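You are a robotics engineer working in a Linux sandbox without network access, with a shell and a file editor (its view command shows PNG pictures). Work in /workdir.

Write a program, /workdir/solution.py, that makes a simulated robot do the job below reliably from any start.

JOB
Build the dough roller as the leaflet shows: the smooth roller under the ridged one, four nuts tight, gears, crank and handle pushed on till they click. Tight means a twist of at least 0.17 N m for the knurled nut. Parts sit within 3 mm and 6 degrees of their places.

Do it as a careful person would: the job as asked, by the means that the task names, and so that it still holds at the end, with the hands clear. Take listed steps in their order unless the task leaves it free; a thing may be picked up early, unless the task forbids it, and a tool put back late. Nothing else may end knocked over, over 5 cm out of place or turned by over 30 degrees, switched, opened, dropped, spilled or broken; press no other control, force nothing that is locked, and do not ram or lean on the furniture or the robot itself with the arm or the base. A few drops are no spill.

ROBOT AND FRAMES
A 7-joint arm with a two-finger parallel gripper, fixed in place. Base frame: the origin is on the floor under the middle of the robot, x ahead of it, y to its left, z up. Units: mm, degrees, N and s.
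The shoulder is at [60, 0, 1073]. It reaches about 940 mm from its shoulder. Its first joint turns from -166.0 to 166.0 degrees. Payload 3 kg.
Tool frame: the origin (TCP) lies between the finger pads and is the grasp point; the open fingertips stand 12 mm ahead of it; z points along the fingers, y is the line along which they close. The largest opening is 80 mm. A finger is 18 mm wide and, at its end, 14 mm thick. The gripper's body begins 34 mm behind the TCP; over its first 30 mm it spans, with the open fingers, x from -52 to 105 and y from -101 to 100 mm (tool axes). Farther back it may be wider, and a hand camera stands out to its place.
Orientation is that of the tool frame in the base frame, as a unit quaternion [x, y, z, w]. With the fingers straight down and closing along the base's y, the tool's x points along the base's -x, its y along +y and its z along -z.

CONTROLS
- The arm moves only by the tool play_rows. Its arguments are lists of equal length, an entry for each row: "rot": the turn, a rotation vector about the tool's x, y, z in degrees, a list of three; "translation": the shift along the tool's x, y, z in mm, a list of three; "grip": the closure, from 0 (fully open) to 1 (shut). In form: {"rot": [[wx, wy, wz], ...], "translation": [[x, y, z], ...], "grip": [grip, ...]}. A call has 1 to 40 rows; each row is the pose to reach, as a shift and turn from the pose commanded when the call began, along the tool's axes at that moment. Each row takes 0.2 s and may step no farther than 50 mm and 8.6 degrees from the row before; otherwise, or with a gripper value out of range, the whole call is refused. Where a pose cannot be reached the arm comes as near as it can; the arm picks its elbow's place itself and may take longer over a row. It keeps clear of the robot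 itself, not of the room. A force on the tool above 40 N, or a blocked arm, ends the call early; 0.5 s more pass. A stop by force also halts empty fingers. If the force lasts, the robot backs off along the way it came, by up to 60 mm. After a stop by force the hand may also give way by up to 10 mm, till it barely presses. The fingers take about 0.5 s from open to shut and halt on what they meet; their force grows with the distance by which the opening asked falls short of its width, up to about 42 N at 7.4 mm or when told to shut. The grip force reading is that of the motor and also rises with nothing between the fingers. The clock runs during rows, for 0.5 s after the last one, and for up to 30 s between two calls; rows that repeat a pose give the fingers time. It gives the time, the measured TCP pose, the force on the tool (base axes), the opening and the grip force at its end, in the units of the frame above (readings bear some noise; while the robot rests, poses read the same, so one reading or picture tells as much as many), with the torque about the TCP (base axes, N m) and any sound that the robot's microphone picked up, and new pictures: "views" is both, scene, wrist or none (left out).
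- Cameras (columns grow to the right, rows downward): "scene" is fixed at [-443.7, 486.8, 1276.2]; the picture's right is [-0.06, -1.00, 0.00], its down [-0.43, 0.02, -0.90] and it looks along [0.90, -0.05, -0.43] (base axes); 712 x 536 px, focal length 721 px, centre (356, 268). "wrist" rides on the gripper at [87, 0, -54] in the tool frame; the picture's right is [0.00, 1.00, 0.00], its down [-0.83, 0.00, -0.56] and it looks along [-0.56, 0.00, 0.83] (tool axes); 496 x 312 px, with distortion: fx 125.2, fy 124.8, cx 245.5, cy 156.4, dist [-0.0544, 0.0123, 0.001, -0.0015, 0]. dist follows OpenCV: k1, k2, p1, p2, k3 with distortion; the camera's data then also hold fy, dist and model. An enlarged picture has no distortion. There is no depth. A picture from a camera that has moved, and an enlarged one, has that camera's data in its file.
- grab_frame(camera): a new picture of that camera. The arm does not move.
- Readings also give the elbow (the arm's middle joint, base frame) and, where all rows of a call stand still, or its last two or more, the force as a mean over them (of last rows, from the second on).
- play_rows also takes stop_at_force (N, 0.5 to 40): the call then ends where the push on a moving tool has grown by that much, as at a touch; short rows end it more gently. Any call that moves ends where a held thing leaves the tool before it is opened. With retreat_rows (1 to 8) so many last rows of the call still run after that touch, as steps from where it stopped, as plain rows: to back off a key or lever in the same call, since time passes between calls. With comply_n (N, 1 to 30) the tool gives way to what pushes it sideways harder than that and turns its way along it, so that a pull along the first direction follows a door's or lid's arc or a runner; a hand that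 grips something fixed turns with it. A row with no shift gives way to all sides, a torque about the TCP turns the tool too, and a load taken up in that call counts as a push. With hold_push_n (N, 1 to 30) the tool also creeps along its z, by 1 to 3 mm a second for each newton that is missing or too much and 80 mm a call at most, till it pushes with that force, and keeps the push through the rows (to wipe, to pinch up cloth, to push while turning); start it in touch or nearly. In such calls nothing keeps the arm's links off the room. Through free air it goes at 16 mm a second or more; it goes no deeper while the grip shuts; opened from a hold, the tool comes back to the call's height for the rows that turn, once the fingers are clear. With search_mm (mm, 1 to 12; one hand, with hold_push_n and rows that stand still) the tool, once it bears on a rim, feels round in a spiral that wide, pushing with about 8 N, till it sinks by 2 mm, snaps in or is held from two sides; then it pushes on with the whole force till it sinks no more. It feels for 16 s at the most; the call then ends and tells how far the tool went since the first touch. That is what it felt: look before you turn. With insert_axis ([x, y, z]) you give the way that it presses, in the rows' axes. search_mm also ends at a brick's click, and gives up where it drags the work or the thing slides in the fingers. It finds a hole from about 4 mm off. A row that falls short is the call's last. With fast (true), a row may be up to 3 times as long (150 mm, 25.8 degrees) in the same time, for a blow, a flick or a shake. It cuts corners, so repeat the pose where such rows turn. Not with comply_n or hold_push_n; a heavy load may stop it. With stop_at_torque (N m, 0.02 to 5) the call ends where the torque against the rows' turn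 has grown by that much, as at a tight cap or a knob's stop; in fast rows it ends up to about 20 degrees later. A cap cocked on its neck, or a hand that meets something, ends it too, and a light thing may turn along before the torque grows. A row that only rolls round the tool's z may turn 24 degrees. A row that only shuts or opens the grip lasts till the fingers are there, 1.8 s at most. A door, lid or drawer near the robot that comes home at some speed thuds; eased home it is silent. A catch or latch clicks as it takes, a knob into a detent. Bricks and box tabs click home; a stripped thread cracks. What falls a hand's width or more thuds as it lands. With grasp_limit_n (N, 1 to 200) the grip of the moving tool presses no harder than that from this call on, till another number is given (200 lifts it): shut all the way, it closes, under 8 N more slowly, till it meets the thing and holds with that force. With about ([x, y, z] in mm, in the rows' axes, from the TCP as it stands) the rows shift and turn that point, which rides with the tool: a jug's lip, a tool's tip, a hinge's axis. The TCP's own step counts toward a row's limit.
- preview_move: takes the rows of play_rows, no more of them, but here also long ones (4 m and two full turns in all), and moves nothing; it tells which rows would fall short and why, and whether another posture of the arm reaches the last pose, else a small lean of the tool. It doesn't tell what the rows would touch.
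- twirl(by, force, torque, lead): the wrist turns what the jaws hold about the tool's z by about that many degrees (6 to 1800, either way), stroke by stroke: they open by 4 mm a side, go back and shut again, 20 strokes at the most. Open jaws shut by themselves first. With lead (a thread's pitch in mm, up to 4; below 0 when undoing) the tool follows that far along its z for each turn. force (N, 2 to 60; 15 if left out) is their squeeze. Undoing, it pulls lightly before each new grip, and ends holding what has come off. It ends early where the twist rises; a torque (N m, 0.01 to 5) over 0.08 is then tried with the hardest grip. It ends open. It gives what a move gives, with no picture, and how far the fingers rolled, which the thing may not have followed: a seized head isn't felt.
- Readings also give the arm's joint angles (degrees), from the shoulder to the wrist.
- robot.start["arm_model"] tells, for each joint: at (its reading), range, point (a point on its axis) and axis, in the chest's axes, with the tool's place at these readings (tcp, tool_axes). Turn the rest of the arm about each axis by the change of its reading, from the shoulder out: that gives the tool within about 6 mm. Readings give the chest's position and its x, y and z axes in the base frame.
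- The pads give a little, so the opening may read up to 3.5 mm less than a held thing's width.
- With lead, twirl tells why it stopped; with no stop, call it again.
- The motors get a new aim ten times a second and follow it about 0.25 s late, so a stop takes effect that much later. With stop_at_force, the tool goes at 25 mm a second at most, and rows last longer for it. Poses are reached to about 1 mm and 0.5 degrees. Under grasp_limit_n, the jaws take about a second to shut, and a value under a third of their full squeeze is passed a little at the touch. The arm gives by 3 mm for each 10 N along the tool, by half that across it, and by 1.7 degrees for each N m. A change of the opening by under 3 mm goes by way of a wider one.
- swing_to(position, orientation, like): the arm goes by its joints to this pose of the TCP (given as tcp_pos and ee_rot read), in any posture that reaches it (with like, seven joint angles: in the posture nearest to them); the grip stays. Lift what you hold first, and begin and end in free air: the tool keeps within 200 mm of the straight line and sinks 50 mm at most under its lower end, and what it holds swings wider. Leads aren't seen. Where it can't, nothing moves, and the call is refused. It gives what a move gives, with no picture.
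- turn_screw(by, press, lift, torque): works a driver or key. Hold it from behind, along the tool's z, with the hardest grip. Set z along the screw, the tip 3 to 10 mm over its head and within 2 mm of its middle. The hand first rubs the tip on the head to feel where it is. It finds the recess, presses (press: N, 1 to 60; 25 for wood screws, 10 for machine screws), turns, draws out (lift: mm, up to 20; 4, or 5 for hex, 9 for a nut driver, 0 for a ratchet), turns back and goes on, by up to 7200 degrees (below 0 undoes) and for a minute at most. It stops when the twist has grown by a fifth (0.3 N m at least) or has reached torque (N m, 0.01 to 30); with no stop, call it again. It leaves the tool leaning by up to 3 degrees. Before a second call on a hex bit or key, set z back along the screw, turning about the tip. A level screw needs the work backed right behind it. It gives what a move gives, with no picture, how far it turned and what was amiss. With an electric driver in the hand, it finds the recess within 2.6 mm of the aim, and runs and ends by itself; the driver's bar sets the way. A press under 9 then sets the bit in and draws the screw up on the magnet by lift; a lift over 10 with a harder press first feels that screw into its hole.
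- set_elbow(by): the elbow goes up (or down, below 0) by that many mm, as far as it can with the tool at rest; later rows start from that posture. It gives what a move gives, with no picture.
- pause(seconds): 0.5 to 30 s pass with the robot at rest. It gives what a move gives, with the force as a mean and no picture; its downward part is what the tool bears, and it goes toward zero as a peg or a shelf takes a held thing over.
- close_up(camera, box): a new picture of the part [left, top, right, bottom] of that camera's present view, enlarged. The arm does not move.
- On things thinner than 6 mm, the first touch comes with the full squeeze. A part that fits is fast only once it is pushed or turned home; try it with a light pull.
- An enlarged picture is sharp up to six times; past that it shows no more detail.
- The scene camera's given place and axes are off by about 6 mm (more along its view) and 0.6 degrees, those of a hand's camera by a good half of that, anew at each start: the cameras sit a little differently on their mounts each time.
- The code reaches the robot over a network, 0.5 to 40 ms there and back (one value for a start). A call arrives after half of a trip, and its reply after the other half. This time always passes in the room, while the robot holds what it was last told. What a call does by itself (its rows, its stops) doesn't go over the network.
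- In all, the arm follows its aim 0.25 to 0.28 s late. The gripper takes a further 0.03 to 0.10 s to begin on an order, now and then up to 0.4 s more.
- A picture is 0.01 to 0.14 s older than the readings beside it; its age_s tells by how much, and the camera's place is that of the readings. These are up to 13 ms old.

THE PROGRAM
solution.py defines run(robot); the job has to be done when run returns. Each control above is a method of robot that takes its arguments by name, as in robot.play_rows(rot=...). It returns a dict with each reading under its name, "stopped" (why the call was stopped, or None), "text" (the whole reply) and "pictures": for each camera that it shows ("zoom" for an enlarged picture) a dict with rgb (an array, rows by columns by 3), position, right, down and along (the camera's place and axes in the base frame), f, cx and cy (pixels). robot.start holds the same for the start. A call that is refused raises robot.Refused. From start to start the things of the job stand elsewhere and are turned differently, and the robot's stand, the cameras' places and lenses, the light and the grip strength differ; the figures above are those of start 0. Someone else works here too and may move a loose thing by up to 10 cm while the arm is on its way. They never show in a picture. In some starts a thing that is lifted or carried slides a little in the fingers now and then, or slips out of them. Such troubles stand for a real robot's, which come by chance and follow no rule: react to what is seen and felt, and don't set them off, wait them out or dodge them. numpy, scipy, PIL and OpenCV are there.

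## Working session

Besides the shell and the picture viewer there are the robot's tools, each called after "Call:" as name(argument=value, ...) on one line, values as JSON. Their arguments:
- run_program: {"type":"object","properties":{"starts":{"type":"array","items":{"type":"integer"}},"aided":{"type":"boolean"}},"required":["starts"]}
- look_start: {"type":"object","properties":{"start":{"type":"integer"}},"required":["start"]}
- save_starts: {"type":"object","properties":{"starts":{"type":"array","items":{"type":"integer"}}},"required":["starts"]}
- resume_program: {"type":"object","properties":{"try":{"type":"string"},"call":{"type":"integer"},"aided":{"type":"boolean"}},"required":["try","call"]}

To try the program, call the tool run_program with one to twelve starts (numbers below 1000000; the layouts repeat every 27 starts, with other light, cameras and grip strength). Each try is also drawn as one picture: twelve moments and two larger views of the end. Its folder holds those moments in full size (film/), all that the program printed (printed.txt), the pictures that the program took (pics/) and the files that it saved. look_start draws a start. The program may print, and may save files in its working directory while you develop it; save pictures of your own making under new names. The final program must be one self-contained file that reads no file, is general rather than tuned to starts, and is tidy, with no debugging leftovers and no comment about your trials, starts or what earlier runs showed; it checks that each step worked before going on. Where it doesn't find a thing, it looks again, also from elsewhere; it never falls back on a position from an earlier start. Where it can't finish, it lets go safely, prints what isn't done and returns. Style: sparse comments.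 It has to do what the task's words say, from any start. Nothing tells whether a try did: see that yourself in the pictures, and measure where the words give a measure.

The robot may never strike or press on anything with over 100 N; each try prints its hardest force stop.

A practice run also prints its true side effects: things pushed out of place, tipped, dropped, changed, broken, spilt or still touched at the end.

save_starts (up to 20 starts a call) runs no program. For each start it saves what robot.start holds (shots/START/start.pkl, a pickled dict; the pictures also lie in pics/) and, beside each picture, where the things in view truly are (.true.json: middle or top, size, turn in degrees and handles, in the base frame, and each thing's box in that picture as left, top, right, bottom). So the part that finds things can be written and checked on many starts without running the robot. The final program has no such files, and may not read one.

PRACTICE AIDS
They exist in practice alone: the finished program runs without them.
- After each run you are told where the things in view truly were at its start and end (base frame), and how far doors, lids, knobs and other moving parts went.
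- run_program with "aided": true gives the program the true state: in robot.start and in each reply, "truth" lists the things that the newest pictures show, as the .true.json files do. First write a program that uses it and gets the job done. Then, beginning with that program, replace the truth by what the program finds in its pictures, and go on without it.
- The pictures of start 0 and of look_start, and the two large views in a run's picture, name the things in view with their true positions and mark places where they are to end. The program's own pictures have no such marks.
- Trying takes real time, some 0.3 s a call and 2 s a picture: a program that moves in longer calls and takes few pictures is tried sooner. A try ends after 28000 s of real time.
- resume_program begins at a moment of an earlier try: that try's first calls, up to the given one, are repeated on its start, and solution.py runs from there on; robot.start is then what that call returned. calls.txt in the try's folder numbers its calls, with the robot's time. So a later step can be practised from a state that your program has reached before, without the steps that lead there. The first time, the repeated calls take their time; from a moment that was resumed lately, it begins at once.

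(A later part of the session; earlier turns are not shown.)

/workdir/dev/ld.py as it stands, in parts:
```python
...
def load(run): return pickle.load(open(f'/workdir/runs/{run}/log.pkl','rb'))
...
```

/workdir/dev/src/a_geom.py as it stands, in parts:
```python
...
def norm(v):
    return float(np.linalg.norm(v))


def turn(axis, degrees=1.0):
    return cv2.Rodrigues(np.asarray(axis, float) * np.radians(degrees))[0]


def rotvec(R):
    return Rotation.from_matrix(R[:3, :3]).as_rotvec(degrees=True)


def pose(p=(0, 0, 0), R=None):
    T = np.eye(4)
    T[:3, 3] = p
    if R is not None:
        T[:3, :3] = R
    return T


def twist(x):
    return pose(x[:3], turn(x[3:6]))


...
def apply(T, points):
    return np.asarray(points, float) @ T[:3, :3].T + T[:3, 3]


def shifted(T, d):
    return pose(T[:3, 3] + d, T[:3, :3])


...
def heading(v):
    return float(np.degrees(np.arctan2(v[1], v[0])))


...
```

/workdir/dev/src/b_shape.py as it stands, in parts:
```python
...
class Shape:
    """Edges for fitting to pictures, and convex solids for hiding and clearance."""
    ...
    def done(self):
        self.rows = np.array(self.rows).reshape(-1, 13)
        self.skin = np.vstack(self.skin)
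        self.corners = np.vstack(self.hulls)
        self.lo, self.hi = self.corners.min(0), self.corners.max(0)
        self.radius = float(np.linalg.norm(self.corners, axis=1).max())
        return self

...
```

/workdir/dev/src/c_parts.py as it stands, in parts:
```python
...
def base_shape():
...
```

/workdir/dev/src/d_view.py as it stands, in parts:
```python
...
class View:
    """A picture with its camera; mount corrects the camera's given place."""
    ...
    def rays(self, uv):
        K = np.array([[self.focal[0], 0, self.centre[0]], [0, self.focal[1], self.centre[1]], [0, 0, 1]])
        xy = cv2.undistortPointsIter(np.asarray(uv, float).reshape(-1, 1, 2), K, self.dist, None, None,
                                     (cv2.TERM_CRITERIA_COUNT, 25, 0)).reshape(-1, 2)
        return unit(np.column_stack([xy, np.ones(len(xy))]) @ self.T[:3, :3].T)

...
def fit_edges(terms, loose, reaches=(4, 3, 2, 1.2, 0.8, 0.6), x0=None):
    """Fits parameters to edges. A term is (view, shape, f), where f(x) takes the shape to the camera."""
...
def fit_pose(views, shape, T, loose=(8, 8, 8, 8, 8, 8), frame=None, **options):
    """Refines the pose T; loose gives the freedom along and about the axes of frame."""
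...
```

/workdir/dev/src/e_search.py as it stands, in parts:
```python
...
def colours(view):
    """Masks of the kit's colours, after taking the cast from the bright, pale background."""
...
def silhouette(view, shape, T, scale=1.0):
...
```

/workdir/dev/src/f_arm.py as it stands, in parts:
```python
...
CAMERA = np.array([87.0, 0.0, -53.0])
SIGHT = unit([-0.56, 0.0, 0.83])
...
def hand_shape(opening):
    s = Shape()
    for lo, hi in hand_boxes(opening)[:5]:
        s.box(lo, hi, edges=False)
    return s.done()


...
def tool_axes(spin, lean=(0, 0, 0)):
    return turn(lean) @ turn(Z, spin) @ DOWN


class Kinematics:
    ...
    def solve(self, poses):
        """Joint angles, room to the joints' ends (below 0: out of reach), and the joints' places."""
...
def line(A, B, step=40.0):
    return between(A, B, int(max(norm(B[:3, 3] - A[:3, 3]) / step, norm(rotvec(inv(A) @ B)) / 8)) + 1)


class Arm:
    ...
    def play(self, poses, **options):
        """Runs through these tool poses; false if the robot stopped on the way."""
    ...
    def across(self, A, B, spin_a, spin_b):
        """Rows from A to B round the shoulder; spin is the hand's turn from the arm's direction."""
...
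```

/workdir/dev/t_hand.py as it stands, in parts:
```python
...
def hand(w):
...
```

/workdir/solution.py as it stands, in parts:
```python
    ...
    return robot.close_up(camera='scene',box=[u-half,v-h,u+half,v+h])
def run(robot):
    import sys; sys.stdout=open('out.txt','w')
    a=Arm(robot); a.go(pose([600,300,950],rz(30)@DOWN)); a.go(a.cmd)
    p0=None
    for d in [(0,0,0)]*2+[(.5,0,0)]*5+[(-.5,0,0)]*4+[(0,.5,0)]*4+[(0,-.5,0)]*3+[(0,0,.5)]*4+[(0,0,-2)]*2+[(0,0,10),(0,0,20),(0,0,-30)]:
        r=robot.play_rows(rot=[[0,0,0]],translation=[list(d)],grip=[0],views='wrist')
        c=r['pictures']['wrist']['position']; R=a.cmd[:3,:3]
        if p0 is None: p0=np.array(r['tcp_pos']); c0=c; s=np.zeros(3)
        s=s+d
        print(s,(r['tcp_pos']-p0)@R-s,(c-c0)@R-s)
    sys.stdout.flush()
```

```bash
cd /workdir/dev; cat src/d_view.py src/e_search.py src/f_arm.py lib.py ld.py
```

```text
# ---------------------------------------------------------------- pictures


class View:
    """A picture with its camera; mount corrects the camera's given place."""

    def __init__(self, picture, mount=None, blockers=()):
        self.rgb = np.asarray(picture['rgb'])[..., :3]
        self.height, self.width = self.rgb.shape[:2]
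        axes = np.column_stack([picture[k] for k in ('right', 'down', 'along')])
        self.given = pose(picture['position'], Rotation.from_matrix(axes).as_matrix())
        self.focal = np.array([picture['f'], picture.get('fy', picture['f'])], float)
        self.centre = np.array([picture['cx'], picture['cy']], float) - 0.5
        self.dist = np.asarray(picture.get('dist', np.zeros(5)), float)
        self.blockers = list(blockers)
        self.correct(np.eye(4) if mount is None else mount)
        self._smooth = None

    def correct(self, mount):
        self.T = self.given @ mount
        self.eye = self.T[:3, 3]
        self.to_camera = inv(self.T)

    @property
    def smooth(self):
        if self._smooth is None:
            self._smooth = cv2.GaussianBlur(np.sqrt(self.rgb.astype(np.float32) + 8) * 16, (0, 0), 0.8)
        return self._smooth

    def pixels(self, q):
        """Pixels of points in the camera's frame."""
        xy = q[..., :2] / np.maximum(q[..., 2:], 1.0)
        if self.dist.any():
            k1, k2, p1, p2, k3 = self.dist
            xy = np.clip(xy, -4, 4)
            x, y = xy[..., 0], xy[..., 1]
            r2 = x * x + y * y
            gain = 1 + r2 * (k1 + r2 * (k2 + r2 * k3))
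            xy = np.stack([x * gain + 2 * p1 * x * y + p2 * (r2 + 2 * x * x),
                           y * gain + p1 * (r2 + 2 * y * y) + 2 * p2 * x * y], -1)
        return xy * self.focal + self.centre

    def project(self, points):
        return self.pixels(apply(self.to_camera, points))

    def inside(self, uv, margin=3):
        return ((uv > margin) & (uv < np.array([self.width, self.height]) - 1 - margin)).all(-1)

    def rays(self, uv):
        K = np.array([[self.focal[0], 0, self.centre[0]], [0, self.focal[1], self.centre[1]], [0, 0, 1]])
        xy = cv2.undistortPointsIter(np.asarray(uv, float).reshape(-1, 1, 2), K, self.dist, None, None,
                                     (cv2.TERM_CRITERIA_COUNT, 25, 0)).reshape(-1, 2)
        return unit(np.column_stack([xy, np.ones(len(xy))]) @ self.T[:3, :3].T)

    def blocked(self, points):
        hidden = np.zeros(len(points), bool)
        for shape, T, grow in self.blockers:
            back = inv(T)
            hidden |= shape.hides(apply(back, self.eye), apply(back, points), grow)
        return hidden

    def sample(self, image, uv):
        uv = uv.astype(np.float32)
        flat = uv.reshape(len(uv), -1, 2)
        out = cv2.remap(image, flat[..., 0], flat[..., 1], cv2.INTER_LINEAR, borderMode=cv2.BORDER_REPLICATE)
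        return out.reshape(uv.shape[:-1] + image.shape[2:])

    def find_edges(self, uv, normals, reach):
        """Offset along each normal to the likeliest edge, and that edge's contrast."""
        steps = np.arange(-2 * int(reach + 3), 2 * int(reach + 3) + 1) * 0.5
        along = normals[:, ::-1] * [1, -1]
        grid = (uv[:, None, None] + steps[None, :, None, None] * normals[:, None, None]
                + np.array([-1.2, 0, 1.2])[None, None, :, None] * along[:, None, None])
        profile = self.sample(self.smooth, grid).mean(2)
        slope = profile[:, 2:] - profile[:, :-2]
        grey = slope.mean(2)
        slope = np.sqrt(grey ** 2 + 3 * ((slope - grey[..., None]) ** 2).sum(2))
        left, mid, right = slope[:, :-2], slope[:, 1:-1], slope[:, 2:]
        at = steps[2:-2]
        merit = np.where((mid >= left) & (mid > right), np.sqrt(mid), 0) * np.exp(-(at / reach) ** 2)
        i, best = np.arange(len(uv)), merit.argmax(1)
        l, m, r = left[i, best], mid[i, best], right[i, best]
        fine = np.clip(0.25 * (r - l) / np.maximum(2 * m - l - r, 1e-3), -0.25, 0.25)
        return at[best] + fine, np.where(merit[i, best] > 0, m, 0)


def seen_edges(view, shape, M, world=None):
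    """The shape's edge points that the view shows; M takes the shape to the camera."""
    points, ways, weights = shape.outline(inv(M)[:3, 3])
    q = apply(M, points)
    uv = view.pixels(q)
    along = view.pixels(apply(M, points + 0.1 * ways)) - uv
    keep = view.inside(uv) & (q[:, 2] > 10) & (np.linalg.norm(along, axis=1) > 0.025 * view.focal[0] / np.abs(q[:, 2]))
    if view.blockers and keep.any():
        keep &= ~view.blocked(apply(view.T, q))
    return points[keep], uv[keep], unit(along[keep])[:, ::-1] * [1, -1], weights[keep]


class Fit:
    """Parameters x, the share of edges found, their spread in pixels, and how well x is fixed."""

    def __init__(self, x, share, spread, count, sigma):
        self.x, self.share, self.spread, self.count, self.sigma = x, share, spread, count, sigma


def fit_edges(terms, loose, reaches=(4, 3, 2, 1.2, 0.8, 0.6), x0=None):
    """Fits parameters to edges. A term is (view, shape, f), where f(x) takes the shape to the camera."""
    loose = np.asarray(loose, float)
    x = np.zeros(len(loose)) if x0 is None else np.array(x0, float)
    result = Fit(x, 0.0, 9.0, 0, loose)
    for reach in reaches:
        J, e, w, prior, scale = [], [], [], [], []
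        for view, shape, place in terms:
            M = place(x)
            points, uv, normals, weights = seen_edges(view, shape, M)
            if len(points) < 3:
                continue
            pixels = max(1.5, reach * view.focal[0] / np.median(apply(M, points)[:, 2]))
            offset, contrast = view.find_edges(uv, normals, min(pixels, 30))
            J.append(np.column_stack([((view.pixels(apply(place(x + d), points)) - uv) * normals).sum(1) / 0.01
                                      for d in 0.01 * np.eye(len(x))]))
            e.append(offset)
            w.append(weights * np.clip((contrast - 0.8) / 4, 0, 1))
            prior.append(weights)
            scale.append(np.full(len(uv), pixels))
        if not J:
            return result
        J = np.vstack(J)
        e, w, prior, scale = (np.concatenate(a) for a in (e, w, prior, scale))
        dx = np.zeros(len(x))
        for width in (1.0, 0.6, 0.35, 0.35):
            robust = w / (1 + ((e - J @ dx) / np.maximum(width * scale, 0.7)) ** 2) ** 2
            H = (J.T * robust) @ J / 4 + np.diag(loose ** -2.0)
            dx = np.linalg.solve(H, J.T @ (robust * e) / 4 - x / loose ** 2)
        x = x + dx
        left = np.abs(e - J @ dx)
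        near = np.clip(2.0 - left, 0, 1)
        result = Fit(x, float((w * near).sum() / prior.sum()),
                     float(np.sqrt((w * near * left ** 2).sum() / max((w * near).sum(), 1e-9))),
                     int(len(e)), np.sqrt(np.diag(np.linalg.inv(H))))
    return result


def fit_pose(views, shape, T, loose=(8, 8, 8, 8, 8, 8), frame=None, **options):
    """Refines the pose T; loose gives the freedom along and about the axes of frame."""
    axes = np.eye(3) if frame is None else frame[:3, :3]

    def moved(x):
        return pose(T[:3, 3] + axes @ x[:3], turn(axes @ x[3:6]) @ T[:3, :3])

    result = fit_edges([(v, shape, lambda x, v=v: v.to_camera @ moved(x)) for v in views], loose, **options)
    result.T = moved(result.x)
    return result


# ---------------------------------------------------------------- finding things


def colours(view):
    """Masks of the kit's colours, after taking the cast from the bright, pale background."""
    if not hasattr(view, 'masks'):
        rgb = cv2.GaussianBlur(view.rgb.astype(np.float32), (0, 0), 0.7)
        top, low = rgb.max(2), rgb.min(2)
        pale = (top - low < 0.3 * top) & (top < 250) & (top > 0.5 * np.percentile(top, 90))
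        white = np.median(rgb[pale], axis=0) if pale.mean() > 0.03 else np.full(3, 180.0)
        hue, sat, value = cv2.split(cv2.cvtColor((rgb / white).astype(np.float32), cv2.COLOR_RGB2HSV))
        hue = np.where(hue > 300, hue - 360, hue)
        view.masks = {
            'green': (hue > 95) & (hue < 172) & (sat > 0.2),
            'yellow': (hue > 34) & (hue < 80) & (sat > 0.33),
            'red': (hue < 12) & (sat > 0.3),
            'brown': (hue > 9) & (hue < 37) & (sat > 0.22),
            'black': (value < 0.45) & ((sat < 0.35) | (value < 0.15)),
            'pale': (sat < 0.28) & (value > 0.3),
        }
    return view.masks


def silhouette(view, shape, T, scale=1.0):
    mask = np.zeros((int(view.height * scale), int(view.width * scale)), np.uint8)
    for hull in shape.hulls:
        q = apply(view.to_camera @ T, hull)
        if (q[:, 2] > 10).all():
            uv = np.clip(view.pixels(q) * scale, -4000, 4000)
            cv2.fillConvexPoly(mask, cv2.convexHull(np.round(uv * 8).astype(np.int32)), 1, shift=3)
    return mask.astype(bool)


def find_base(view, toward, heights):
    """Rough pose of the green base in one picture, its label facing toward."""
    green = cv2.morphologyEx(colours(view)['green'].astype(np.uint8), cv2.MORPH_CLOSE, np.ones((5, 5), np.uint8))
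    green = cv2.morphologyEx(green, cv2.MORPH_OPEN, np.ones((5, 5), np.uint8))
    count, labels, stats, centres = cv2.connectedComponentsWithStats(green)
    plate = Shape().box((-100, -75, 0), (100, 75, PLATE), edges=False).done()
    best = (0.0, None)
    for i in 1 + np.argsort(-stats[1:, cv2.CC_STAT_AREA])[:6]:
        blob = labels == i
        ray = view.rays(centres[i])[0]
        if ray[2] > -0.1:
            continue

        def overlap(x):
            mask = silhouette(view, plate, pose(x[:3], turn(Z, x[3])))
            return (mask & blob).sum() / (mask | blob).sum()

        guesses = [np.array([*(view.eye + ray * (z + 10 - view.eye[2]) / ray[2] - 10 * Z), yaw])
                   for z in heights for yaw in range(0, 180, 15)]
        x = max(guesses, key=overlap)
        score = overlap(x)
        for step in (8, 8, 4, 4, 2) if score > 0.3 else ():
            for d in ([1, 0, 0, 0], [0, 1, 0, 0], [0, 0, 0, 0.7], [*(2 * ray), 0]):
                for trial in (x + step * np.array(d), x - step * np.array(d)):
                    if overlap(trial) > score:
                        x, score = trial, overlap(trial)
        if score > best[0] and norm(x[:2] - toward[:2]) < 950:
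            facing = turn(Z, x[3]) @ Y @ (x[:3] - toward) > 0
            best = (score, pose(x[:3], turn(Z, x[3] + (0 if facing else 180))))
    return best


# ---------------------------------------------------------------- arm

CAMERA = np.array([87.0, 0.0, -53.0])
SIGHT = unit([-0.56, 0.0, 0.83])
BODY = [((-20, -103, -128), (20, 103, -34)), ((-44, -44, -255), (44, 44, -100)), ((-32, -32, -100), (32, 32, -86)),
        ((-52, -17, -85), (-29, 17, -39)), ((69, -15, -82), (107, 15, -41)),
        ((28, -6, -100), (52, 6, -75)), ((50, -6, -90), (76, 6, -64))]


def hand_boxes(opening):
    """Low and high corners of the hand's boxes in the tool's frame; the first four are the fingers."""
    w = opening / 2
    fingers = [((-9, w, -8), (9, w + 14, 12)), ((-9, -w - 14, -8), (9, -w, 12)),
               ((-10.5, w + 1, -34), (10.5, w + 26, -8)), ((-10.5, -w - 26, -34), (10.5, -w - 1, -8))]
    return np.array(fingers + BODY, float)


def hand_shape(opening):
    s = Shape()
    for lo, hi in hand_boxes(opening)[:5]:
        s.box(lo, hi, edges=False)
    return s.done()


def spin_and_lean(R):
    lean = align(-Z, R[:3, 2])
    return heading(-(lean.T @ R[:3, :3])[:, 0]), rotvec(lean)


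def tool_axes(spin, lean=(0, 0, 0)):
    return turn(lean) @ turn(Z, spin) @ DOWN


class Kinematics:
    def __init__(self, start):
        model = start['arm_model']
        chest = pose(start['chest position'], np.array(start['chest axes']).T)
        self.rest = np.array(model['at'], float)
        self.range = np.array(model['range'], float)
        self.range[3, 0] = 30.0
        self.points = apply(chest, model['point'])
        self.axes = unit(np.array(model['axis']) @ chest[:3, :3].T)
        self.tool = pose(start['tcp_pos'], Rotation.from_quat(start['ee_rot']).as_matrix())
        self.shoulder = self.points[0]

    def forward(self, q):
        R, t = np.tile(np.eye(3), (len(q), 1, 1)), np.zeros((len(q), 3))
        points, axes = [], []
        for j in range(7):
            points.append(R @ self.points[j] + t)
            axes.append(R @ self.axes[j])
            R = R @ Rotation.from_rotvec(np.radians(q[:, j] - self.rest[j])[:, None] * self.axes[j]).as_matrix()
            t = points[-1] - R @ self.points[j]
        return R @ self.tool[:3, :3], R @ self.tool[:3, 3] + t, np.stack(points, 1), np.stack(axes, 1)

    def solve(self, poses):
        """Joint angles, room to the joints' ends (below 0: out of reach), and the joints' places."""
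        poses = np.asarray(poses).reshape(-1, 4, 4)
        q = np.tile([0.0, 25, 0, 105, 0, 50, 0], (len(poses), 1))
        q[:, 0] = [heading(T[:3, 3] - 150 * T[:3, 2] - self.shoulder) for T in poses]
        q[:, 6] = wrap(q[:, 0] - [spin_and_lean(T)[0] for T in poses] + 45) - 45
        for _ in range(22):
            R, p, points, axes = self.forward(q)
            miss = np.hstack([(poses[:, :3, 3] - p) / 300,
                              Rotation.from_matrix(poses[:, :3, :3] @ R.transpose(0, 2, 1)).as_rotvec()])
            J = np.concatenate([np.cross(axes, p[:, None] - points) / 300, axes], 2) * np.array([1, 1, .6, 1, 1, 1, 1])[:, None]
            step = (J @ np.linalg.solve(J.transpose(0, 2, 1) @ J + 1e-3 * np.eye(6), miss[..., None]))[..., 0]
            step = np.degrees(step) * [1, 1, .6, 1, 1, 1, 1]
            q = np.clip(q + step / np.maximum(1, np.abs(step).max(1, keepdims=True) / 20), *self.range.T)
        room = np.minimum(q - self.range[:, 0], self.range[:, 1] - q).min(1)
        error = 300 * np.linalg.norm(miss, axis=1)
        return q, np.where(error < 1, room, -error), points


def between(A, B, count):
    turning = rotvec(B[:3, :3] @ A[:3, :3].T)
    return [pose(A[:3, 3] + k * (B[:3, 3] - A[:3, 3]), turn(turning * k) @ A[:3, :3])
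            for k in (np.arange(count) + 1) / count]


def line(A, B, step=40.0):
    return between(A, B, int(max(norm(B[:3, 3] - A[:3, 3]) / step, norm(rotvec(inv(A) @ B)) / 8)) + 1)


class Arm:
    def __init__(self, robot):
        self.robot = robot
        self.kinematics = Kinematics(robot.start)
        self.camera = View(robot.start['pictures']['wrist'])
        self.mount = np.eye(4)
        self.sounds = []
        self.take(robot.start)
        self.closure = float(np.clip(1 - self.width / 80, 0, 1))

    def take(self, reply):
        self.T = pose(reply['tcp_pos'], Rotation.from_quat(reply['ee_rot']).as_matrix())
        self.width = reply['grip_width']
        self.force = np.array(reply['wrist_force'], float)
        self.moment = np.array(reply['moment'], float)
        self.q = np.array(reply['joint angles'], float)
        self.stopped = reply.get('stopped')
        self.text = reply.get('text', '')
        self.sounds += [row for row in self.text.lower().splitlines() if row.startswith(('sound', 'heard'))]
        return not self.stopped

    def play(self, poses, **options):
        """Runs through these tool poses; false if the robot stopped on the way."""
        while poses:
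            back = inv(self.T)
            rows, poses = [back @ T for T in poses[:40]], poses[40:]
            if poses:
                poses = line(inv(back) @ rows[-1], poses[0], 20) + poses[1:]
            if not self.take(self.robot.play_rows(rot=[rotvec(D).tolist() for D in rows],
                                                  translation=[D[:3, 3].tolist() for D in rows],
                                                  grip=[self.closure] * len(rows), **options)):
                return False
        return True

    def move(self, T, step=40.0, **options):
        return self.play(line(self.T, T, step), **options)

    def shift(self, d, step=40.0, **options):
        return self.move(shifted(self.T, d), step, **options)

    def off(self, T):
        return norm(T[:3, 3] - self.T[:3, 3]), norm(rotvec(inv(T) @ self.T))

    def settle(self, T, within=0.8, tries=3):
        for _ in range(tries):
            far, turned = self.off(T)
            if far < within and turned < 0.4:
                return
            self.move(T)

    def aim_opening(self, opening):
        self.closure = float(np.clip(1 - opening / 80, 0, 1))

    def grip(self, opening, **options):
        self.aim_opening(opening)
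        self.play([self.T], **options)

    def across(self, A, B, spin_a, spin_b):
        """Rows from A to B round the shoulder; spin is the hand's turn from the arm's direction."""
        centre = self.kinematics.shoulder
        ends = []
        for T, near in ((A, spin_a), (B, spin_b)):
            d = T[:3, 3] - centre
            spin, lean = spin_and_lean(T)
            spin = near + wrap(spin - heading(d) - near)
            ends.append(np.array([heading(d), norm(d[:2]), d[2], spin, *(turn(Z, -heading(d)) @ lean)]))

        def at(k):
            s = ends[0] + k * (ends[1] - ends[0])
            about = turn(Z, s[0])
            return pose(centre + about @ [s[1], 0, s[2]], about @ tool_axes(s[3], s[4:]))

        probe = [at(k) for k in np.linspace(0, 1, 7)]
        need = max(max(norm(a[:3, 3] - b[:3, 3]) / 46, norm(rotvec(inv(a) @ b)) / 8) for a, b in zip(probe, probe[1:]))
        steps = np.ones(int(6 * need) + 1)
        if len(steps) > 2:
            steps = np.concatenate([[0.5], steps[1:], [0.5]])
        return [at(k) for k in np.cumsum(steps) / steps.sum()]

    def picture(self, points, zoom=6.0):
        """An enlarged picture of the hand's camera round these points."""
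        q = (apply(inv(self.T), points) - CAMERA) @ np.column_stack([Y, np.cross(SIGHT, Y), SIGHT])
        xy = q[:, :2] / np.maximum(q[:, 2:], 20)
        r2 = np.minimum((xy ** 2).sum(1, keepdims=True), 4)
        camera = self.camera
        uv = xy * (1 + r2 * (camera.dist[0] + r2 * camera.dist[1])) * camera.focal + camera.centre
        size = np.array([camera.width, camera.height], float)
        uv = np.clip(uv, 0, size)
        half = size / 2 * np.clip((np.ptp(uv, axis=0) / size).max(), 1 / zoom, 0.95)
        middle = np.clip((uv.min(0) + uv.max(0)) / 2, half, size - half)
        reply = self.robot.close_up(camera='wrist', box=[*(middle - half).tolist(), *(middle + half).tolist()])
        return View(reply['pictures']['zoom'], self.mount, [(hand_shape(self.width), self.T, 1.5)])


import glob,os
for _f in sorted(glob.glob('/workdir/dev/src/*.py')):
    exec(compile(open(_f).read(),_f,'exec'))
from ld import *
np.set_printoptions(precision=2,suppress=True,linewidth=170)
def draw(view,items,sc=2,crop=None):
    im=cv2.resize(np.ascontiguousarray(view.rgb),None,fx=sc,fy=sc,interpolation=cv2.INTER_CUBIC)
    for shape,T in items:
        p,uv,n,w=seen_edges(view,shape,view.to_camera@T)
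        for (u,v) in (uv+.5)*sc-.5: cv2.circle(im,(int(round(u*8)),int(round(v*8))),9,(255,0,255),-1,cv2.LINE_AA,3)
    return im
import pickle,numpy as np,cv2,sys
def load(run): return pickle.load(open(f'/workdir/runs/{run}/log.pkl','rb'))
def pic(r): return list(r['pictures'].values())[0]
def sheet(ims,cols,sc,out='/workdir/pics/a.jpg',labels=None):
    h=max(i.shape[0] for i in ims); w=max(i.shape[1] for i in ims); o=[]
    for k,i in enumerate(ims):
        c=np.zeros((h,w,3),np.uint8); c[:i.shape[0],:i.shape[1]]=i[...,::-1]
        c=cv2.resize(c,None,fx=sc,fy=sc,interpolation=cv2.INTER_CUBIC if sc>1 else cv2.INTER_AREA)
        if labels: cv2.putText(c,str(labels[k]),(4,14),0,.5,(0,255,255),1)
        o.append(c)
    while len(o)%cols: o.append(np.zeros_like(o[0]))
    cv2.imwrite(out,np.vstack([np.hstack(o[i:i+cols]) for i in range(0,len(o),cols)]),[cv2.IMWRITE_JPEG_QUALITY,92])
```

View /workdir/start0/pics/000_scene.png

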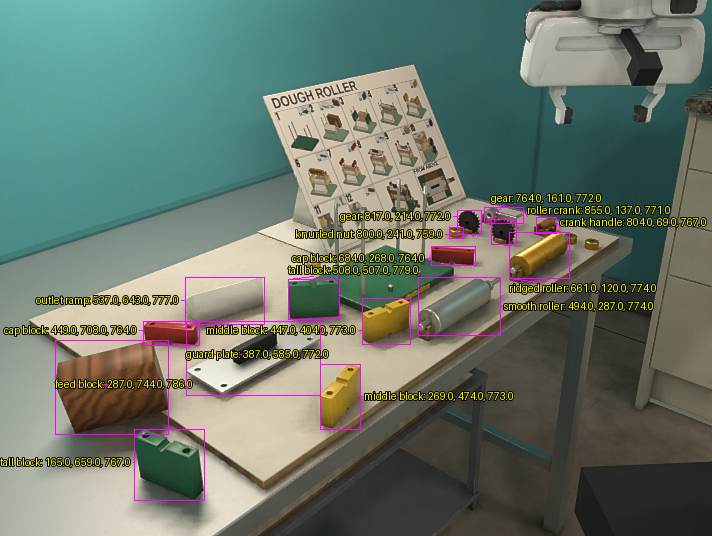

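```bash
cd /workdir/dev; cat t_base.py; cat > t1.py <<'E'
from lib import *
import json,glob
for s in range(20):
    st=pickle.load(open(f'/workdir/shots/{s}/start.pkl','rb'))
    tr=json.load(open(glob.glob(f'/workdir/shots/{s}/pics/*scene*.true.json')[0]))
    tr=tr if isinstance(tr,list) else tr.get('things',tr)
    g=[t for t in tr if t['name']=='guard plate']
    K=pose([*g[0]['centre'][:2],752],turn(Z,g[0]['yaw']))@pose([290,25,0]) if g else np.eye(4)
    k=Kinematics(st)
    print(s,np.array(st['tcp_pos']),st['ee_rot'],k.shoulder,K[:3,3],round(heading(K[:3,0])),'sh in kit',apply(inv(K),k.shoulder)[:2],g[0]['centre'][2] if g else None)
E
python t1.py
```

```text
from lib import *
import json,time
for s in range(20):
    d=pickle.load(open(f'../shots/{s}/start.pkl','rb')); L=json.load(open(f'../shots/{s}/pics/000_scene.true.json'))['things']
    g=[t for t in L if t['name']=='guard plate'][0]; K=pose([*g['centre'][:2],752],turn(Z,g['yaw']))@pose([290,25,0])
    o=[]
    for c in('scene','wrist'):
        t=time.time(); sc,T=find_base(View(d['pictures'][c]),np.array([60,0,1073.]),range(660,880,30))
        o+=[round(sc,2),None if T is None else ((inv(K)@T)[:3,3].round(),round(rotvec(inv(K)@T)[2]))]
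    print(s,*o,round(time.time()-t,1))
0 [ 393.3  152.9 1076.5] [0.0, 1.0, 0.0, 0.0] [  60.1   -0.2 1072.9] [609.74 397.62 752.  ] -45 sh in kit [-107.35 -669.95] 772.0
1 [ 358.9  159.1 1092.4] [0.0, 1.0, 0.0, 0.0] [  59.9    0.  1073.1] [609.74 397.62 752.  ] -45 sh in kit [-107.64 -669.95] 772.0
2 [ 142.9  491.1 1060.1] [-0.001, 1.0, 0.0, 0.0] [  59.9    -0.08 1073.  ] [503.74 291.62 752.  ] -45 sh in kit [-107.58 -520.1 ] 772.0
3 [ 423.8  236.3 1072.1] [0.0, 1.0, 0.0, 0.0] [  60.1     0.02 1073.1 ] [467.74 397.62 752.  ] -45 sh in kit [  -7.1  -569.38] 772.0
4 [ 115.6  376.9 1030.8] [-0.001, 1.0, 0.0, 0.0] [  60.1     0.02 1073.  ] [538.74 397.62 752.  ] -45 sh in kit [ -57.31 -619.59] 772.0
5 [ 400.9   87.5 1104.5] [0.0, 1.0, 0.0, 0.0] [  59.9   -0.1 1073. ] [ 662. -150.  752.] -90 sh in kit [-149.9 -602.1] 772.0
6 [ 431.2 -107.3 1048. ] [0.0, 1.0, 0.0, 0.0] [  59.9    0.2 1072.9] [609.74 326.62 752.  ] -45 sh in kit [-157.98 -619.61] 772.0
7 [ 379.6  411.5 1018.8] [0.0, 1.0, 0.0, 0.0] [  59.8    0.  1073.1] [503.74 361.62 752.  ] -45 sh in kit [ -58.21 -569.61] 772.0
8 [ 467.8 -123.1 1000.4] [0.0, 1.0, 0.0, 0.0] [  60.1    0.  1073.1] [ 612. -150.  752.] -90 sh in kit [-150.  -551.9] 772.0
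9 [ 141.8  374.4 1058.2] [0.0, 1.0, 0.0, 0.0] [  60.1    0.  1072.9] [538.74 326.62 752.  ] -45 sh in kit [-107.5 -569.4] 772.0
10 [ 370.4  313.2 1062.6] [0.0, 1.0, 0.0, 0.0] [  60.1    0.1 1072.9] [609.74 326.62 752.  ] -45 sh in kit [-157.77 -619.54] 772.0
11 [ 424.5  325.8 1083.9] [0.0, 1.0, 0.0, 0.0] [  60.1    0.  1073.1] [467.74 397.62 752.  ] -45 sh in kit [  -7.09 -569.4 ] 772.0
12 [ 419.   244.8 1021.1] [0.0, 1.0, 0.0, 0.0] [  60.1    0.1 1073. ] [609.74 397.62 752.  ] -45 sh in kit [-107.57 -669.74] 772.0
13 [ 328.   414.7 1018.6] [-0.001, 1.0, 0.0, 0.0] [  59.9     0.02 1072.9 ] [503.74 362.62 752.  ] -45 sh in kit [ -57.45 -570.23] 772.0
14 [ 306.8  373.5 1099.1] [-0.001, 1.0, 0.0, 0.0] [  60.1     0.12 1073.  ] [432.74 432.62 752.  ] -45 sh in kit [  42.32 -569.31] 772.0
15 [ 435.1  132.3 1087. ] [0.0, 1.0, 0.0, 0.0] [  60.1    0.2 1073.1] [503.74 291.62 752.  ] -45 sh in kit [-107.64 -519.76] 772.0
16 [ 342.6 -256.8 1065.2] [0.0, 1.0, 0.0, 0.0] [  60.     0.  1072.9] [612. -50. 752.] -90 sh in kit [ -50. -552.] 772.0
17 [ 373.6  416.8 1067.2] [0.0, 1.0, 0.0, 0.0] [  60.1    0.  1073.1] [503.74 432.62 752.  ] -45 sh in kit [  -7.79 -619.61] 772.0
18 [ 359.4  325.9 1070.6] [0.0, 1.0, 0.0, 0.0] [  60.2   -0.3 1073.1] [573.74 361.62 752.  ] -45 sh in kit [-107.21 -619.04] 772.0
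19 [  76.6  471.9 1018.2] [0.0, 1.0, 0.0, 0.0] [  60.     0.  1072.9] [503.74 432.62 752.  ] -45 sh in kit [  -7.86 -619.68] 772.0
```

```bash
cd /workdir/dev; python - <<'E'
s=open('src/e_search.py').read()
i=s.index('def find_base')
s=s[:i]+'''def green_blobs(view):
    green = cv2.morphologyEx(colours(view)['green'].astype(np.uint8), cv2.MORPH_CLOSE, np.ones((3, 3), np.uint8))
    green = cv2.morphologyEx(green, cv2.MORPH_OPEN, np.ones((3, 3), np.uint8))
    count, labels, stats, centres = cv2.connectedComponentsWithStats(green)
    order = 1 + np.argsort(-stats[1:, cv2.CC_STAT_AREA])[:8]
    return [(labels == i, view.rays(centres[i])[0]) for i in order if stats[i, cv2.CC_STAT_AREA] > 150]


def find_base(views, shoulder):
    """Rough poses of the green base, likeliest first, from its outline in two pictures."""
    plate = Shape().box((-100, -75, 0), (100, 75, PLATE), edges=False).done()
    found = []
    for pair in itertools.product(*map(green_blobs, views)):
        off_ray = [np.eye(3) - np.outer(ray, ray) for _, ray in pair]
        middle = np.linalg.solve(sum(off_ray), sum(P @ v.eye for P, v in zip(off_ray, views)))
        if max(norm(P @ (middle - v.eye)) for P, v in zip(off_ray, views)) > 45 or norm(middle - shoulder) > 1000:
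            continue

        def overlap(x):
            masks = [silhouette(v, plate, pose(x[:3], turn(Z, x[3]))) for v in views]
            return np.mean([(mask & blob).sum() / (mask | blob).sum() for mask, (blob, _) in zip(masks, pair)])

        x = max((np.array([*(middle - 10 * Z), yaw]) for yaw in range(0, 180, 10)), key=overlap)
        score = overlap(x)
        for step in (8, 8, 4, 4, 2) if score > 0.3 else ():
            for d in np.vstack([np.eye(4), -np.eye(4)]):
                trial = overlap(x + step * d)
                if trial > score:
                    x, score = x + step * d, trial
        facing = turn(Z, x[3]) @ Y @ (x[:3] - shoulder) > 0
        found.append((score, pose(x[:3], turn(Z, x[3] + (0 if facing else 180)))))
    return sorted(found, key=lambda f: -f[0])
'''
open('src/e_search.py','w').write(s)
E
cat > t_base.py <<'E'
from lib import *
import json,time
for s in range(20):
    d=pickle.load(open(f'../shots/{s}/start.pkl','rb')); L=json.load(open(f'../shots/{s}/pics/000_scene.true.json'))['things']
    g=[t for t in L if t['name']=='guard plate'][0]; K=pose([*g['centre'][:2],752],turn(Z,g['yaw']))@pose([290,25,0])
    t=time.time(); F=find_base([View(d['pictures'][c]) for c in ('scene','wrist')],np.array([60,0,1073.]))
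    print(s,[(round(sc,2),(inv(K)@T)[:3,3].round(),round(rotvec(inv(K)@T)[2])) for sc,T in F[:2]],round(time.time()-t,1))
E
python t_base.py
```

```text
0 [(np.float64(0.79), array([  6.,  25., -19.]), 1), (np.float64(0.36), array([-127.,  -82.,   73.]), -5)] 0.5
1 [(np.float64(0.77), array([-10.,  21.,  11.]), -5), (np.float64(0.43), array([-449., -167.,   25.]), -27)] 0.3
2 [(np.float64(0.74), array([ 4.,  1., -7.]), 1), (np.float64(0.16), array([-490.,   14.,  -19.]), -35)] 0.4
3 [(np.float64(0.59), array([ 5., -5., -2.]), 1), (np.float64(0.47), array([-58.,  30., -29.]), 5)] 0.3
4 [(np.float64(0.8), array([ 0.,  6., -8.]), -3), (np.float64(0.23), array([-545.,  -15., -106.]), -45)] 0.2
5 [(np.float64(0.79), array([-11.,   7.,  11.]), 0), (np.float64(0.2), array([-470.,  -73.,   12.]), -50)] 0.3
6 [(np.float64(0.84), array([ 3., 15., -4.]), 1)] 0.2
7 [(np.float64(0.82), array([-4., -5., 19.]), -1), (np.float64(0.16), array([-387.,  -40.,   47.]), -25)] 0.2
8 [(np.float64(0.62), array([ 17., -22.,  18.]), 0), (np.float64(0.21), array([-489., -216.,  -13.]), 60)] 0.2
9 [(np.float64(0.8), array([-1.,  5.,  1.]), 1), (np.float64(0.26), array([-486.,  -40.,  -10.]), -25)] 0.2
10 [(np.float64(0.57), array([  3.,   8., -10.]), -1), (np.float64(0.55), array([-13., -30.,  28.]), -3)] 0.4
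11 [(np.float64(0.69), array([ 13., -18.,  16.]), 1), (np.float64(0.15), array([-325.,  115.,   41.]), -35)] 0.2
12 [(np.float64(0.74), array([ 2.,  6., -0.]), -3), (np.float64(0.39), array([-447.,  -45.,   17.]), 37)] 0.3
13 [(np.float64(0.82), array([  5.,  -2., -10.]), -1), (np.float64(0.25), array([-345., -164.,   14.]), -25)] 0.2
14 [(np.float64(0.69), array([ 15.,  11., -16.]), -1), (np.float64(0.16), array([-461.,  126.,   16.]), 75)] 0.2
15 [(np.float64(0.49), array([ 77.,  40., -41.]), -1), (np.float64(0.48), array([ 120.,  201., -276.]), 57)] 0.3
16 [(np.float64(0.67), array([ 3., -3., 10.]), 2), (np.float64(0.28), array([-252., -227.,  134.]), 40)] 0.2
17 [(np.float64(0.76), array([10., -1.,  5.]), -1), (np.float64(0.12), array([-468.,    4.,   -5.]), 65)] 0.2
18 [(np.float64(0.79), array([ 4., -2., -0.]), 3), (np.float64(0.17), array([-438.,  -73.,   18.]), 45)] 0.2
19 [(np.float64(0.84), array([-2.,  7.,  3.]), -1), (np.float64(0.24), array([-169., -136.,  133.]), -5)] 0.2
```

```bash
cd /workdir/dev; python - <<'E'
s=open('src/f_arm.py').read()
s=s.replace('''    def across(self, A, B, spin_a, spin_b):
        """Rows from A to B round the shoulder; spin is the hand's turn from the arm's direction."""
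        centre = self.kinematics.shoulder
        ends = []
        for T, near in ((A, spin_a), (B, spin_b)):''','''    def reaches(self, T, room=3.0):
        return self.kinematics.solve(T)[1].min() > room

    def travel(self, T, height, **options):
        """Up to that height, round the shoulder, and down to T."""
        A, B = (shifted(P, max(0.0, height - P[2, 3]) * Z) for P in (self.T, T))
        rows = line(self.T, A) if A[2, 3] > self.T[2, 3] + 1 else []
        rows += self.arc(A, B)
        return self.play(rows + (line(B, T) if B[2, 3] > T[2, 3] + 1 else []), **options)

    def arc(self, A, B):
        centre = self.kinematics.shoulder
        ends = []
        for T, near in ((A, -self.q[6]), (B, 45.0)):''')
s=s.replace('''    def picture(self, points''','''    def wide_picture(self):
        return View(self.robot.grab_frame(camera='wrist')['pictures']['wrist'], self.mount)

    def picture(self, points''')
open('src/f_arm.py','w').write(s)
E
cat > src/g_survey.py <<'E'
# ---------------------------------------------------------------- the base and the camera's mount

BASE = base_shape()


class Trouble(Exception):
    """A step that did not work."""


def look_pose(target, R, distance):
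    return pose(target - R @ (CAMERA + distance * SIGHT), R)


def picture_of(arm, shape, T, margin=10.0):
    centre = shape.corners.mean(0)
    return arm.picture(apply(T, shape.corners + margin * np.sign(shape.corners - centre)))


def locate_base(arm):
    scene, shoulder = View(arm.robot.start['pictures']['scene']), arm.kinematics.shoulder
    guesses = find_base([scene, arm.camera], shoulder)
    for azimuth in (0, 35, -35, 70, 15, -15):
        if guesses:
            offset = guesses[0][1][:3, 3] - shoulder
            azimuth, radius = heading(offset), np.clip(norm(offset[:2]) - 130, 330, 600)
        else:
            radius = 420
        arm.travel(pose(shoulder + turn(Z, azimuth) @ [radius, 0, 0], tool_axes(azimuth)), shoulder[2])
        guesses = find_base([scene, arm.wide_picture()], shoulder)
        if guesses:
            view = picture_of(arm, BASE, guesses[0][1], 35)
            fit = max((fit_pose([view], BASE, shifted(guesses[0][1], dz * Z), (15, 15, 15, 0.5, 0.5, 5),
                                reaches=(16, 12, 9, 6, 4, 3, 2, 1.2)) for dz in (0, -15, 15)), key=lambda f: f.share)
            note('base', guesses[0][0], fit.share, fit.spread, fit.T[:3, 3])  # dev
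            if fit.share > 0.5:
                return fit.T
            guesses = guesses[1:]
    raise Trouble('the base was not found')


def calibrate(arm, kit):
    """Fits the camera's mount and the base together, from all round."""
    views = []
    for spin, lean in ((0, 22), (90, 25), (90, -22), (180, 22), (250, 0)):
        T = kit @ look_pose((0, 0, 70), tool_axes(spin, lean * X), 340)
        if arm.reaches(T):
            arm.travel(T, kit[2, 3] + 230)
            views.append(picture_of(arm, BASE, kit, 15))
    terms = [(v, BASE, lambda x, v=v: inv(v.given @ twist(x[6:])) @ kit @ twist(x[:6])) for v in views]
    fit = fit_edges(terms, (10, 10, 10, 0.3, 0.3, 2, 5, 5, 5, 0.6, 0.6, 0.6), reaches=(12, 9, 6, 4, 3, 2, 1.2, 0.8, 0.6, 0.6))
    note('mount', fit.x, fit.sigma, fit.share, fit.spread)  # dev
    keep('calibration', views)  # dev
    if fit.share < 0.5:
        raise Trouble('the base could not be measured')
    arm.mount = twist(fit.x[6:])
    return kit @ twist(fit.x[:6])


def survey(arm, kit, stations):
    """Enlarged pictures of the work surface from these (x, y, spin)."""
    views = []
    for x, y, spin in stations:
        T = kit @ pose((x, y, 300), tool_axes(spin))
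        if not arm.reaches(T):
            continue
        arm.travel(T, kit[2, 3] + 300)
        for ahead, side in itertools.product((-40, 190), (-190, 190)):
            cell = [(x, y, 0) + turn(Z, spin) @ [ahead + 135 * a, side + 200 * b, 20] for a, b in SIGNS]
            views.append(arm.picture(apply(kit, cell)))
    return views
E
cat > harness.py <<'E'
# ---- development harness (not part of the final program)
import pickle, time, traceback, os
np.set_printoptions(precision=2, suppress=True, linewidth=200)
_state = {'time': 0.0, 'calls': 0, 'pics': 0, 'truth': {}}


def _fmt(a):
    if isinstance(a, (float, np.floating)):
        return '%.2f' % a
    if isinstance(a, (tuple, list)):
        return '(' + ' '.join(map(_fmt, a)) + ')'
    return str(a)


def note(*a):
    with open('log.txt', 'a') as f:
        f.write('[%d %.0f] ' % (_state['calls'], _state['time']) + ' '.join(map(_fmt, a)) + '\n')


def keep(name, thing):
    with open(name + '.pkl', 'wb') as f:
        pickle.dump(_plain(thing), f)


def _plain(t):
    if isinstance(t, View):
        return {'view': {k: v for k, v in t.__dict__.items() if k in ('rgb', 'height', 'width', 'given', 'focal', 'centre', 'dist', 'T', 'eye', 'to_camera', 'hand')}}
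    if isinstance(t, (list, tuple)):
        return [_plain(a) for a in t]
    if isinstance(t, dict):
        return {k: _plain(v) for k, v in t.items()}
    return t


class Recorder:
    def __init__(self, robot):
        self._robot = robot
        self.start, self.Refused = robot.start, robot.Refused
        _state['start_truth'] = robot.start.get('truth')

    def __getattr__(self, name):
        def call(**kw):
            r = getattr(self._robot, name)(**kw)
            _state['calls'] += 1
            _state['time'] = r.get('time_s', _state['time'])
            if r.get('truth'):
                _state['truth'] = r['truth']
            with open('texts.txt', 'a') as f:
                short = {k: (v if k not in ('rot', 'translation', 'grip') else (len(v), np.round(v[-1], 2).tolist())) for k, v in kw.items()}
                f.write('#%d %s %s\n%s\n' % (_state['calls'], name, short, r.get('text', '')[:900] if name not in ('close_up', 'grab_frame') else ''))
            return r
        return call


def run(robot):
    try:
        experiment(Recorder(robot))
    except Exception:
        note(traceback.format_exc())
        print(traceback.format_exc()[-600:])
E
cat > build.py <<'E'
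import glob,sys,re
src=''.join(open(f).read().rstrip('\n')+'\n\n\n' for f in sorted(glob.glob('/workdir/dev/src/*.py')))
if len(sys.argv)>1:
    src=src.replace('def run(robot)','def real_run(robot)')+open('/workdir/dev/harness.py').read()+'\n\n'+''.join(open(a).read()+'\n\n' for a in sys.argv[1:])
else:
    src=''.join(l for l in src.splitlines(True) if not l.rstrip().endswith('# dev')).rstrip('\n')+'\n'
compile(src,'solution.py','exec')
open('/workdir/solution.py','w').write(src); print(src.count('\n'),'lines')
E
python - <<'E'
s=open('/workdir/dev/src/f_arm.py').read()
s=s.replace("""        return View(reply['pictures']['zoom'], self.mount, [(hand_shape(self.width), self.T, 1.5)])""","""        view = View(reply['pictures']['zoom'], self.mount, [(hand_shape(self.width), self.T, 1.5)])
        view.hand = (self.T, self.width)  # dev
        return view""")
open('/workdir/dev/src/f_arm.py','w').write(s)
E
cat > x_survey.py <<'E'
def experiment(robot):
    arm = Arm(robot)
    kit = calibrate(arm, locate_base(arm))
    st=[(400,-110,90),(130,-110,90),(-130,-110,90),(-400,-110,90),(-330,-40,0),(-150,-40,180),(150,-60,0),(400,-60,180)]
    views = survey(arm, kit, st)
    keep('survey', dict(views=views, kit=kit, mount=arm.mount, truth=_state['start_truth'], shoulder=arm.kinematics.shoulder))
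    print('ok', len(views), _state['time'])
E
python build.py x_survey.py
cat >> lib.py <<'E'
def note(*a): print(*a)
def keep(*a): pass
def unplain(t):
    if isinstance(t,dict) and 'view' in t:
        v=View.__new__(View); v.__dict__.update(t['view']); v._smooth=None
        v.blockers=[(hand_shape(v.hand[1]),v.hand[0],1.5)] if hasattr(v,'hand') else []
        return v
    if isinstance(t,list): return [unplain(a) for a in t]
    if isinstance(t,dict): return {k:unplain(v) for k,v in t.items()}
    return t
def kept(run,name):
    return unplain(pickle.load(open(glob.glob(f'/workdir/runs/{run}*/{name}.pkl')[0],'rb')))
E
```

```text
845 lines
```

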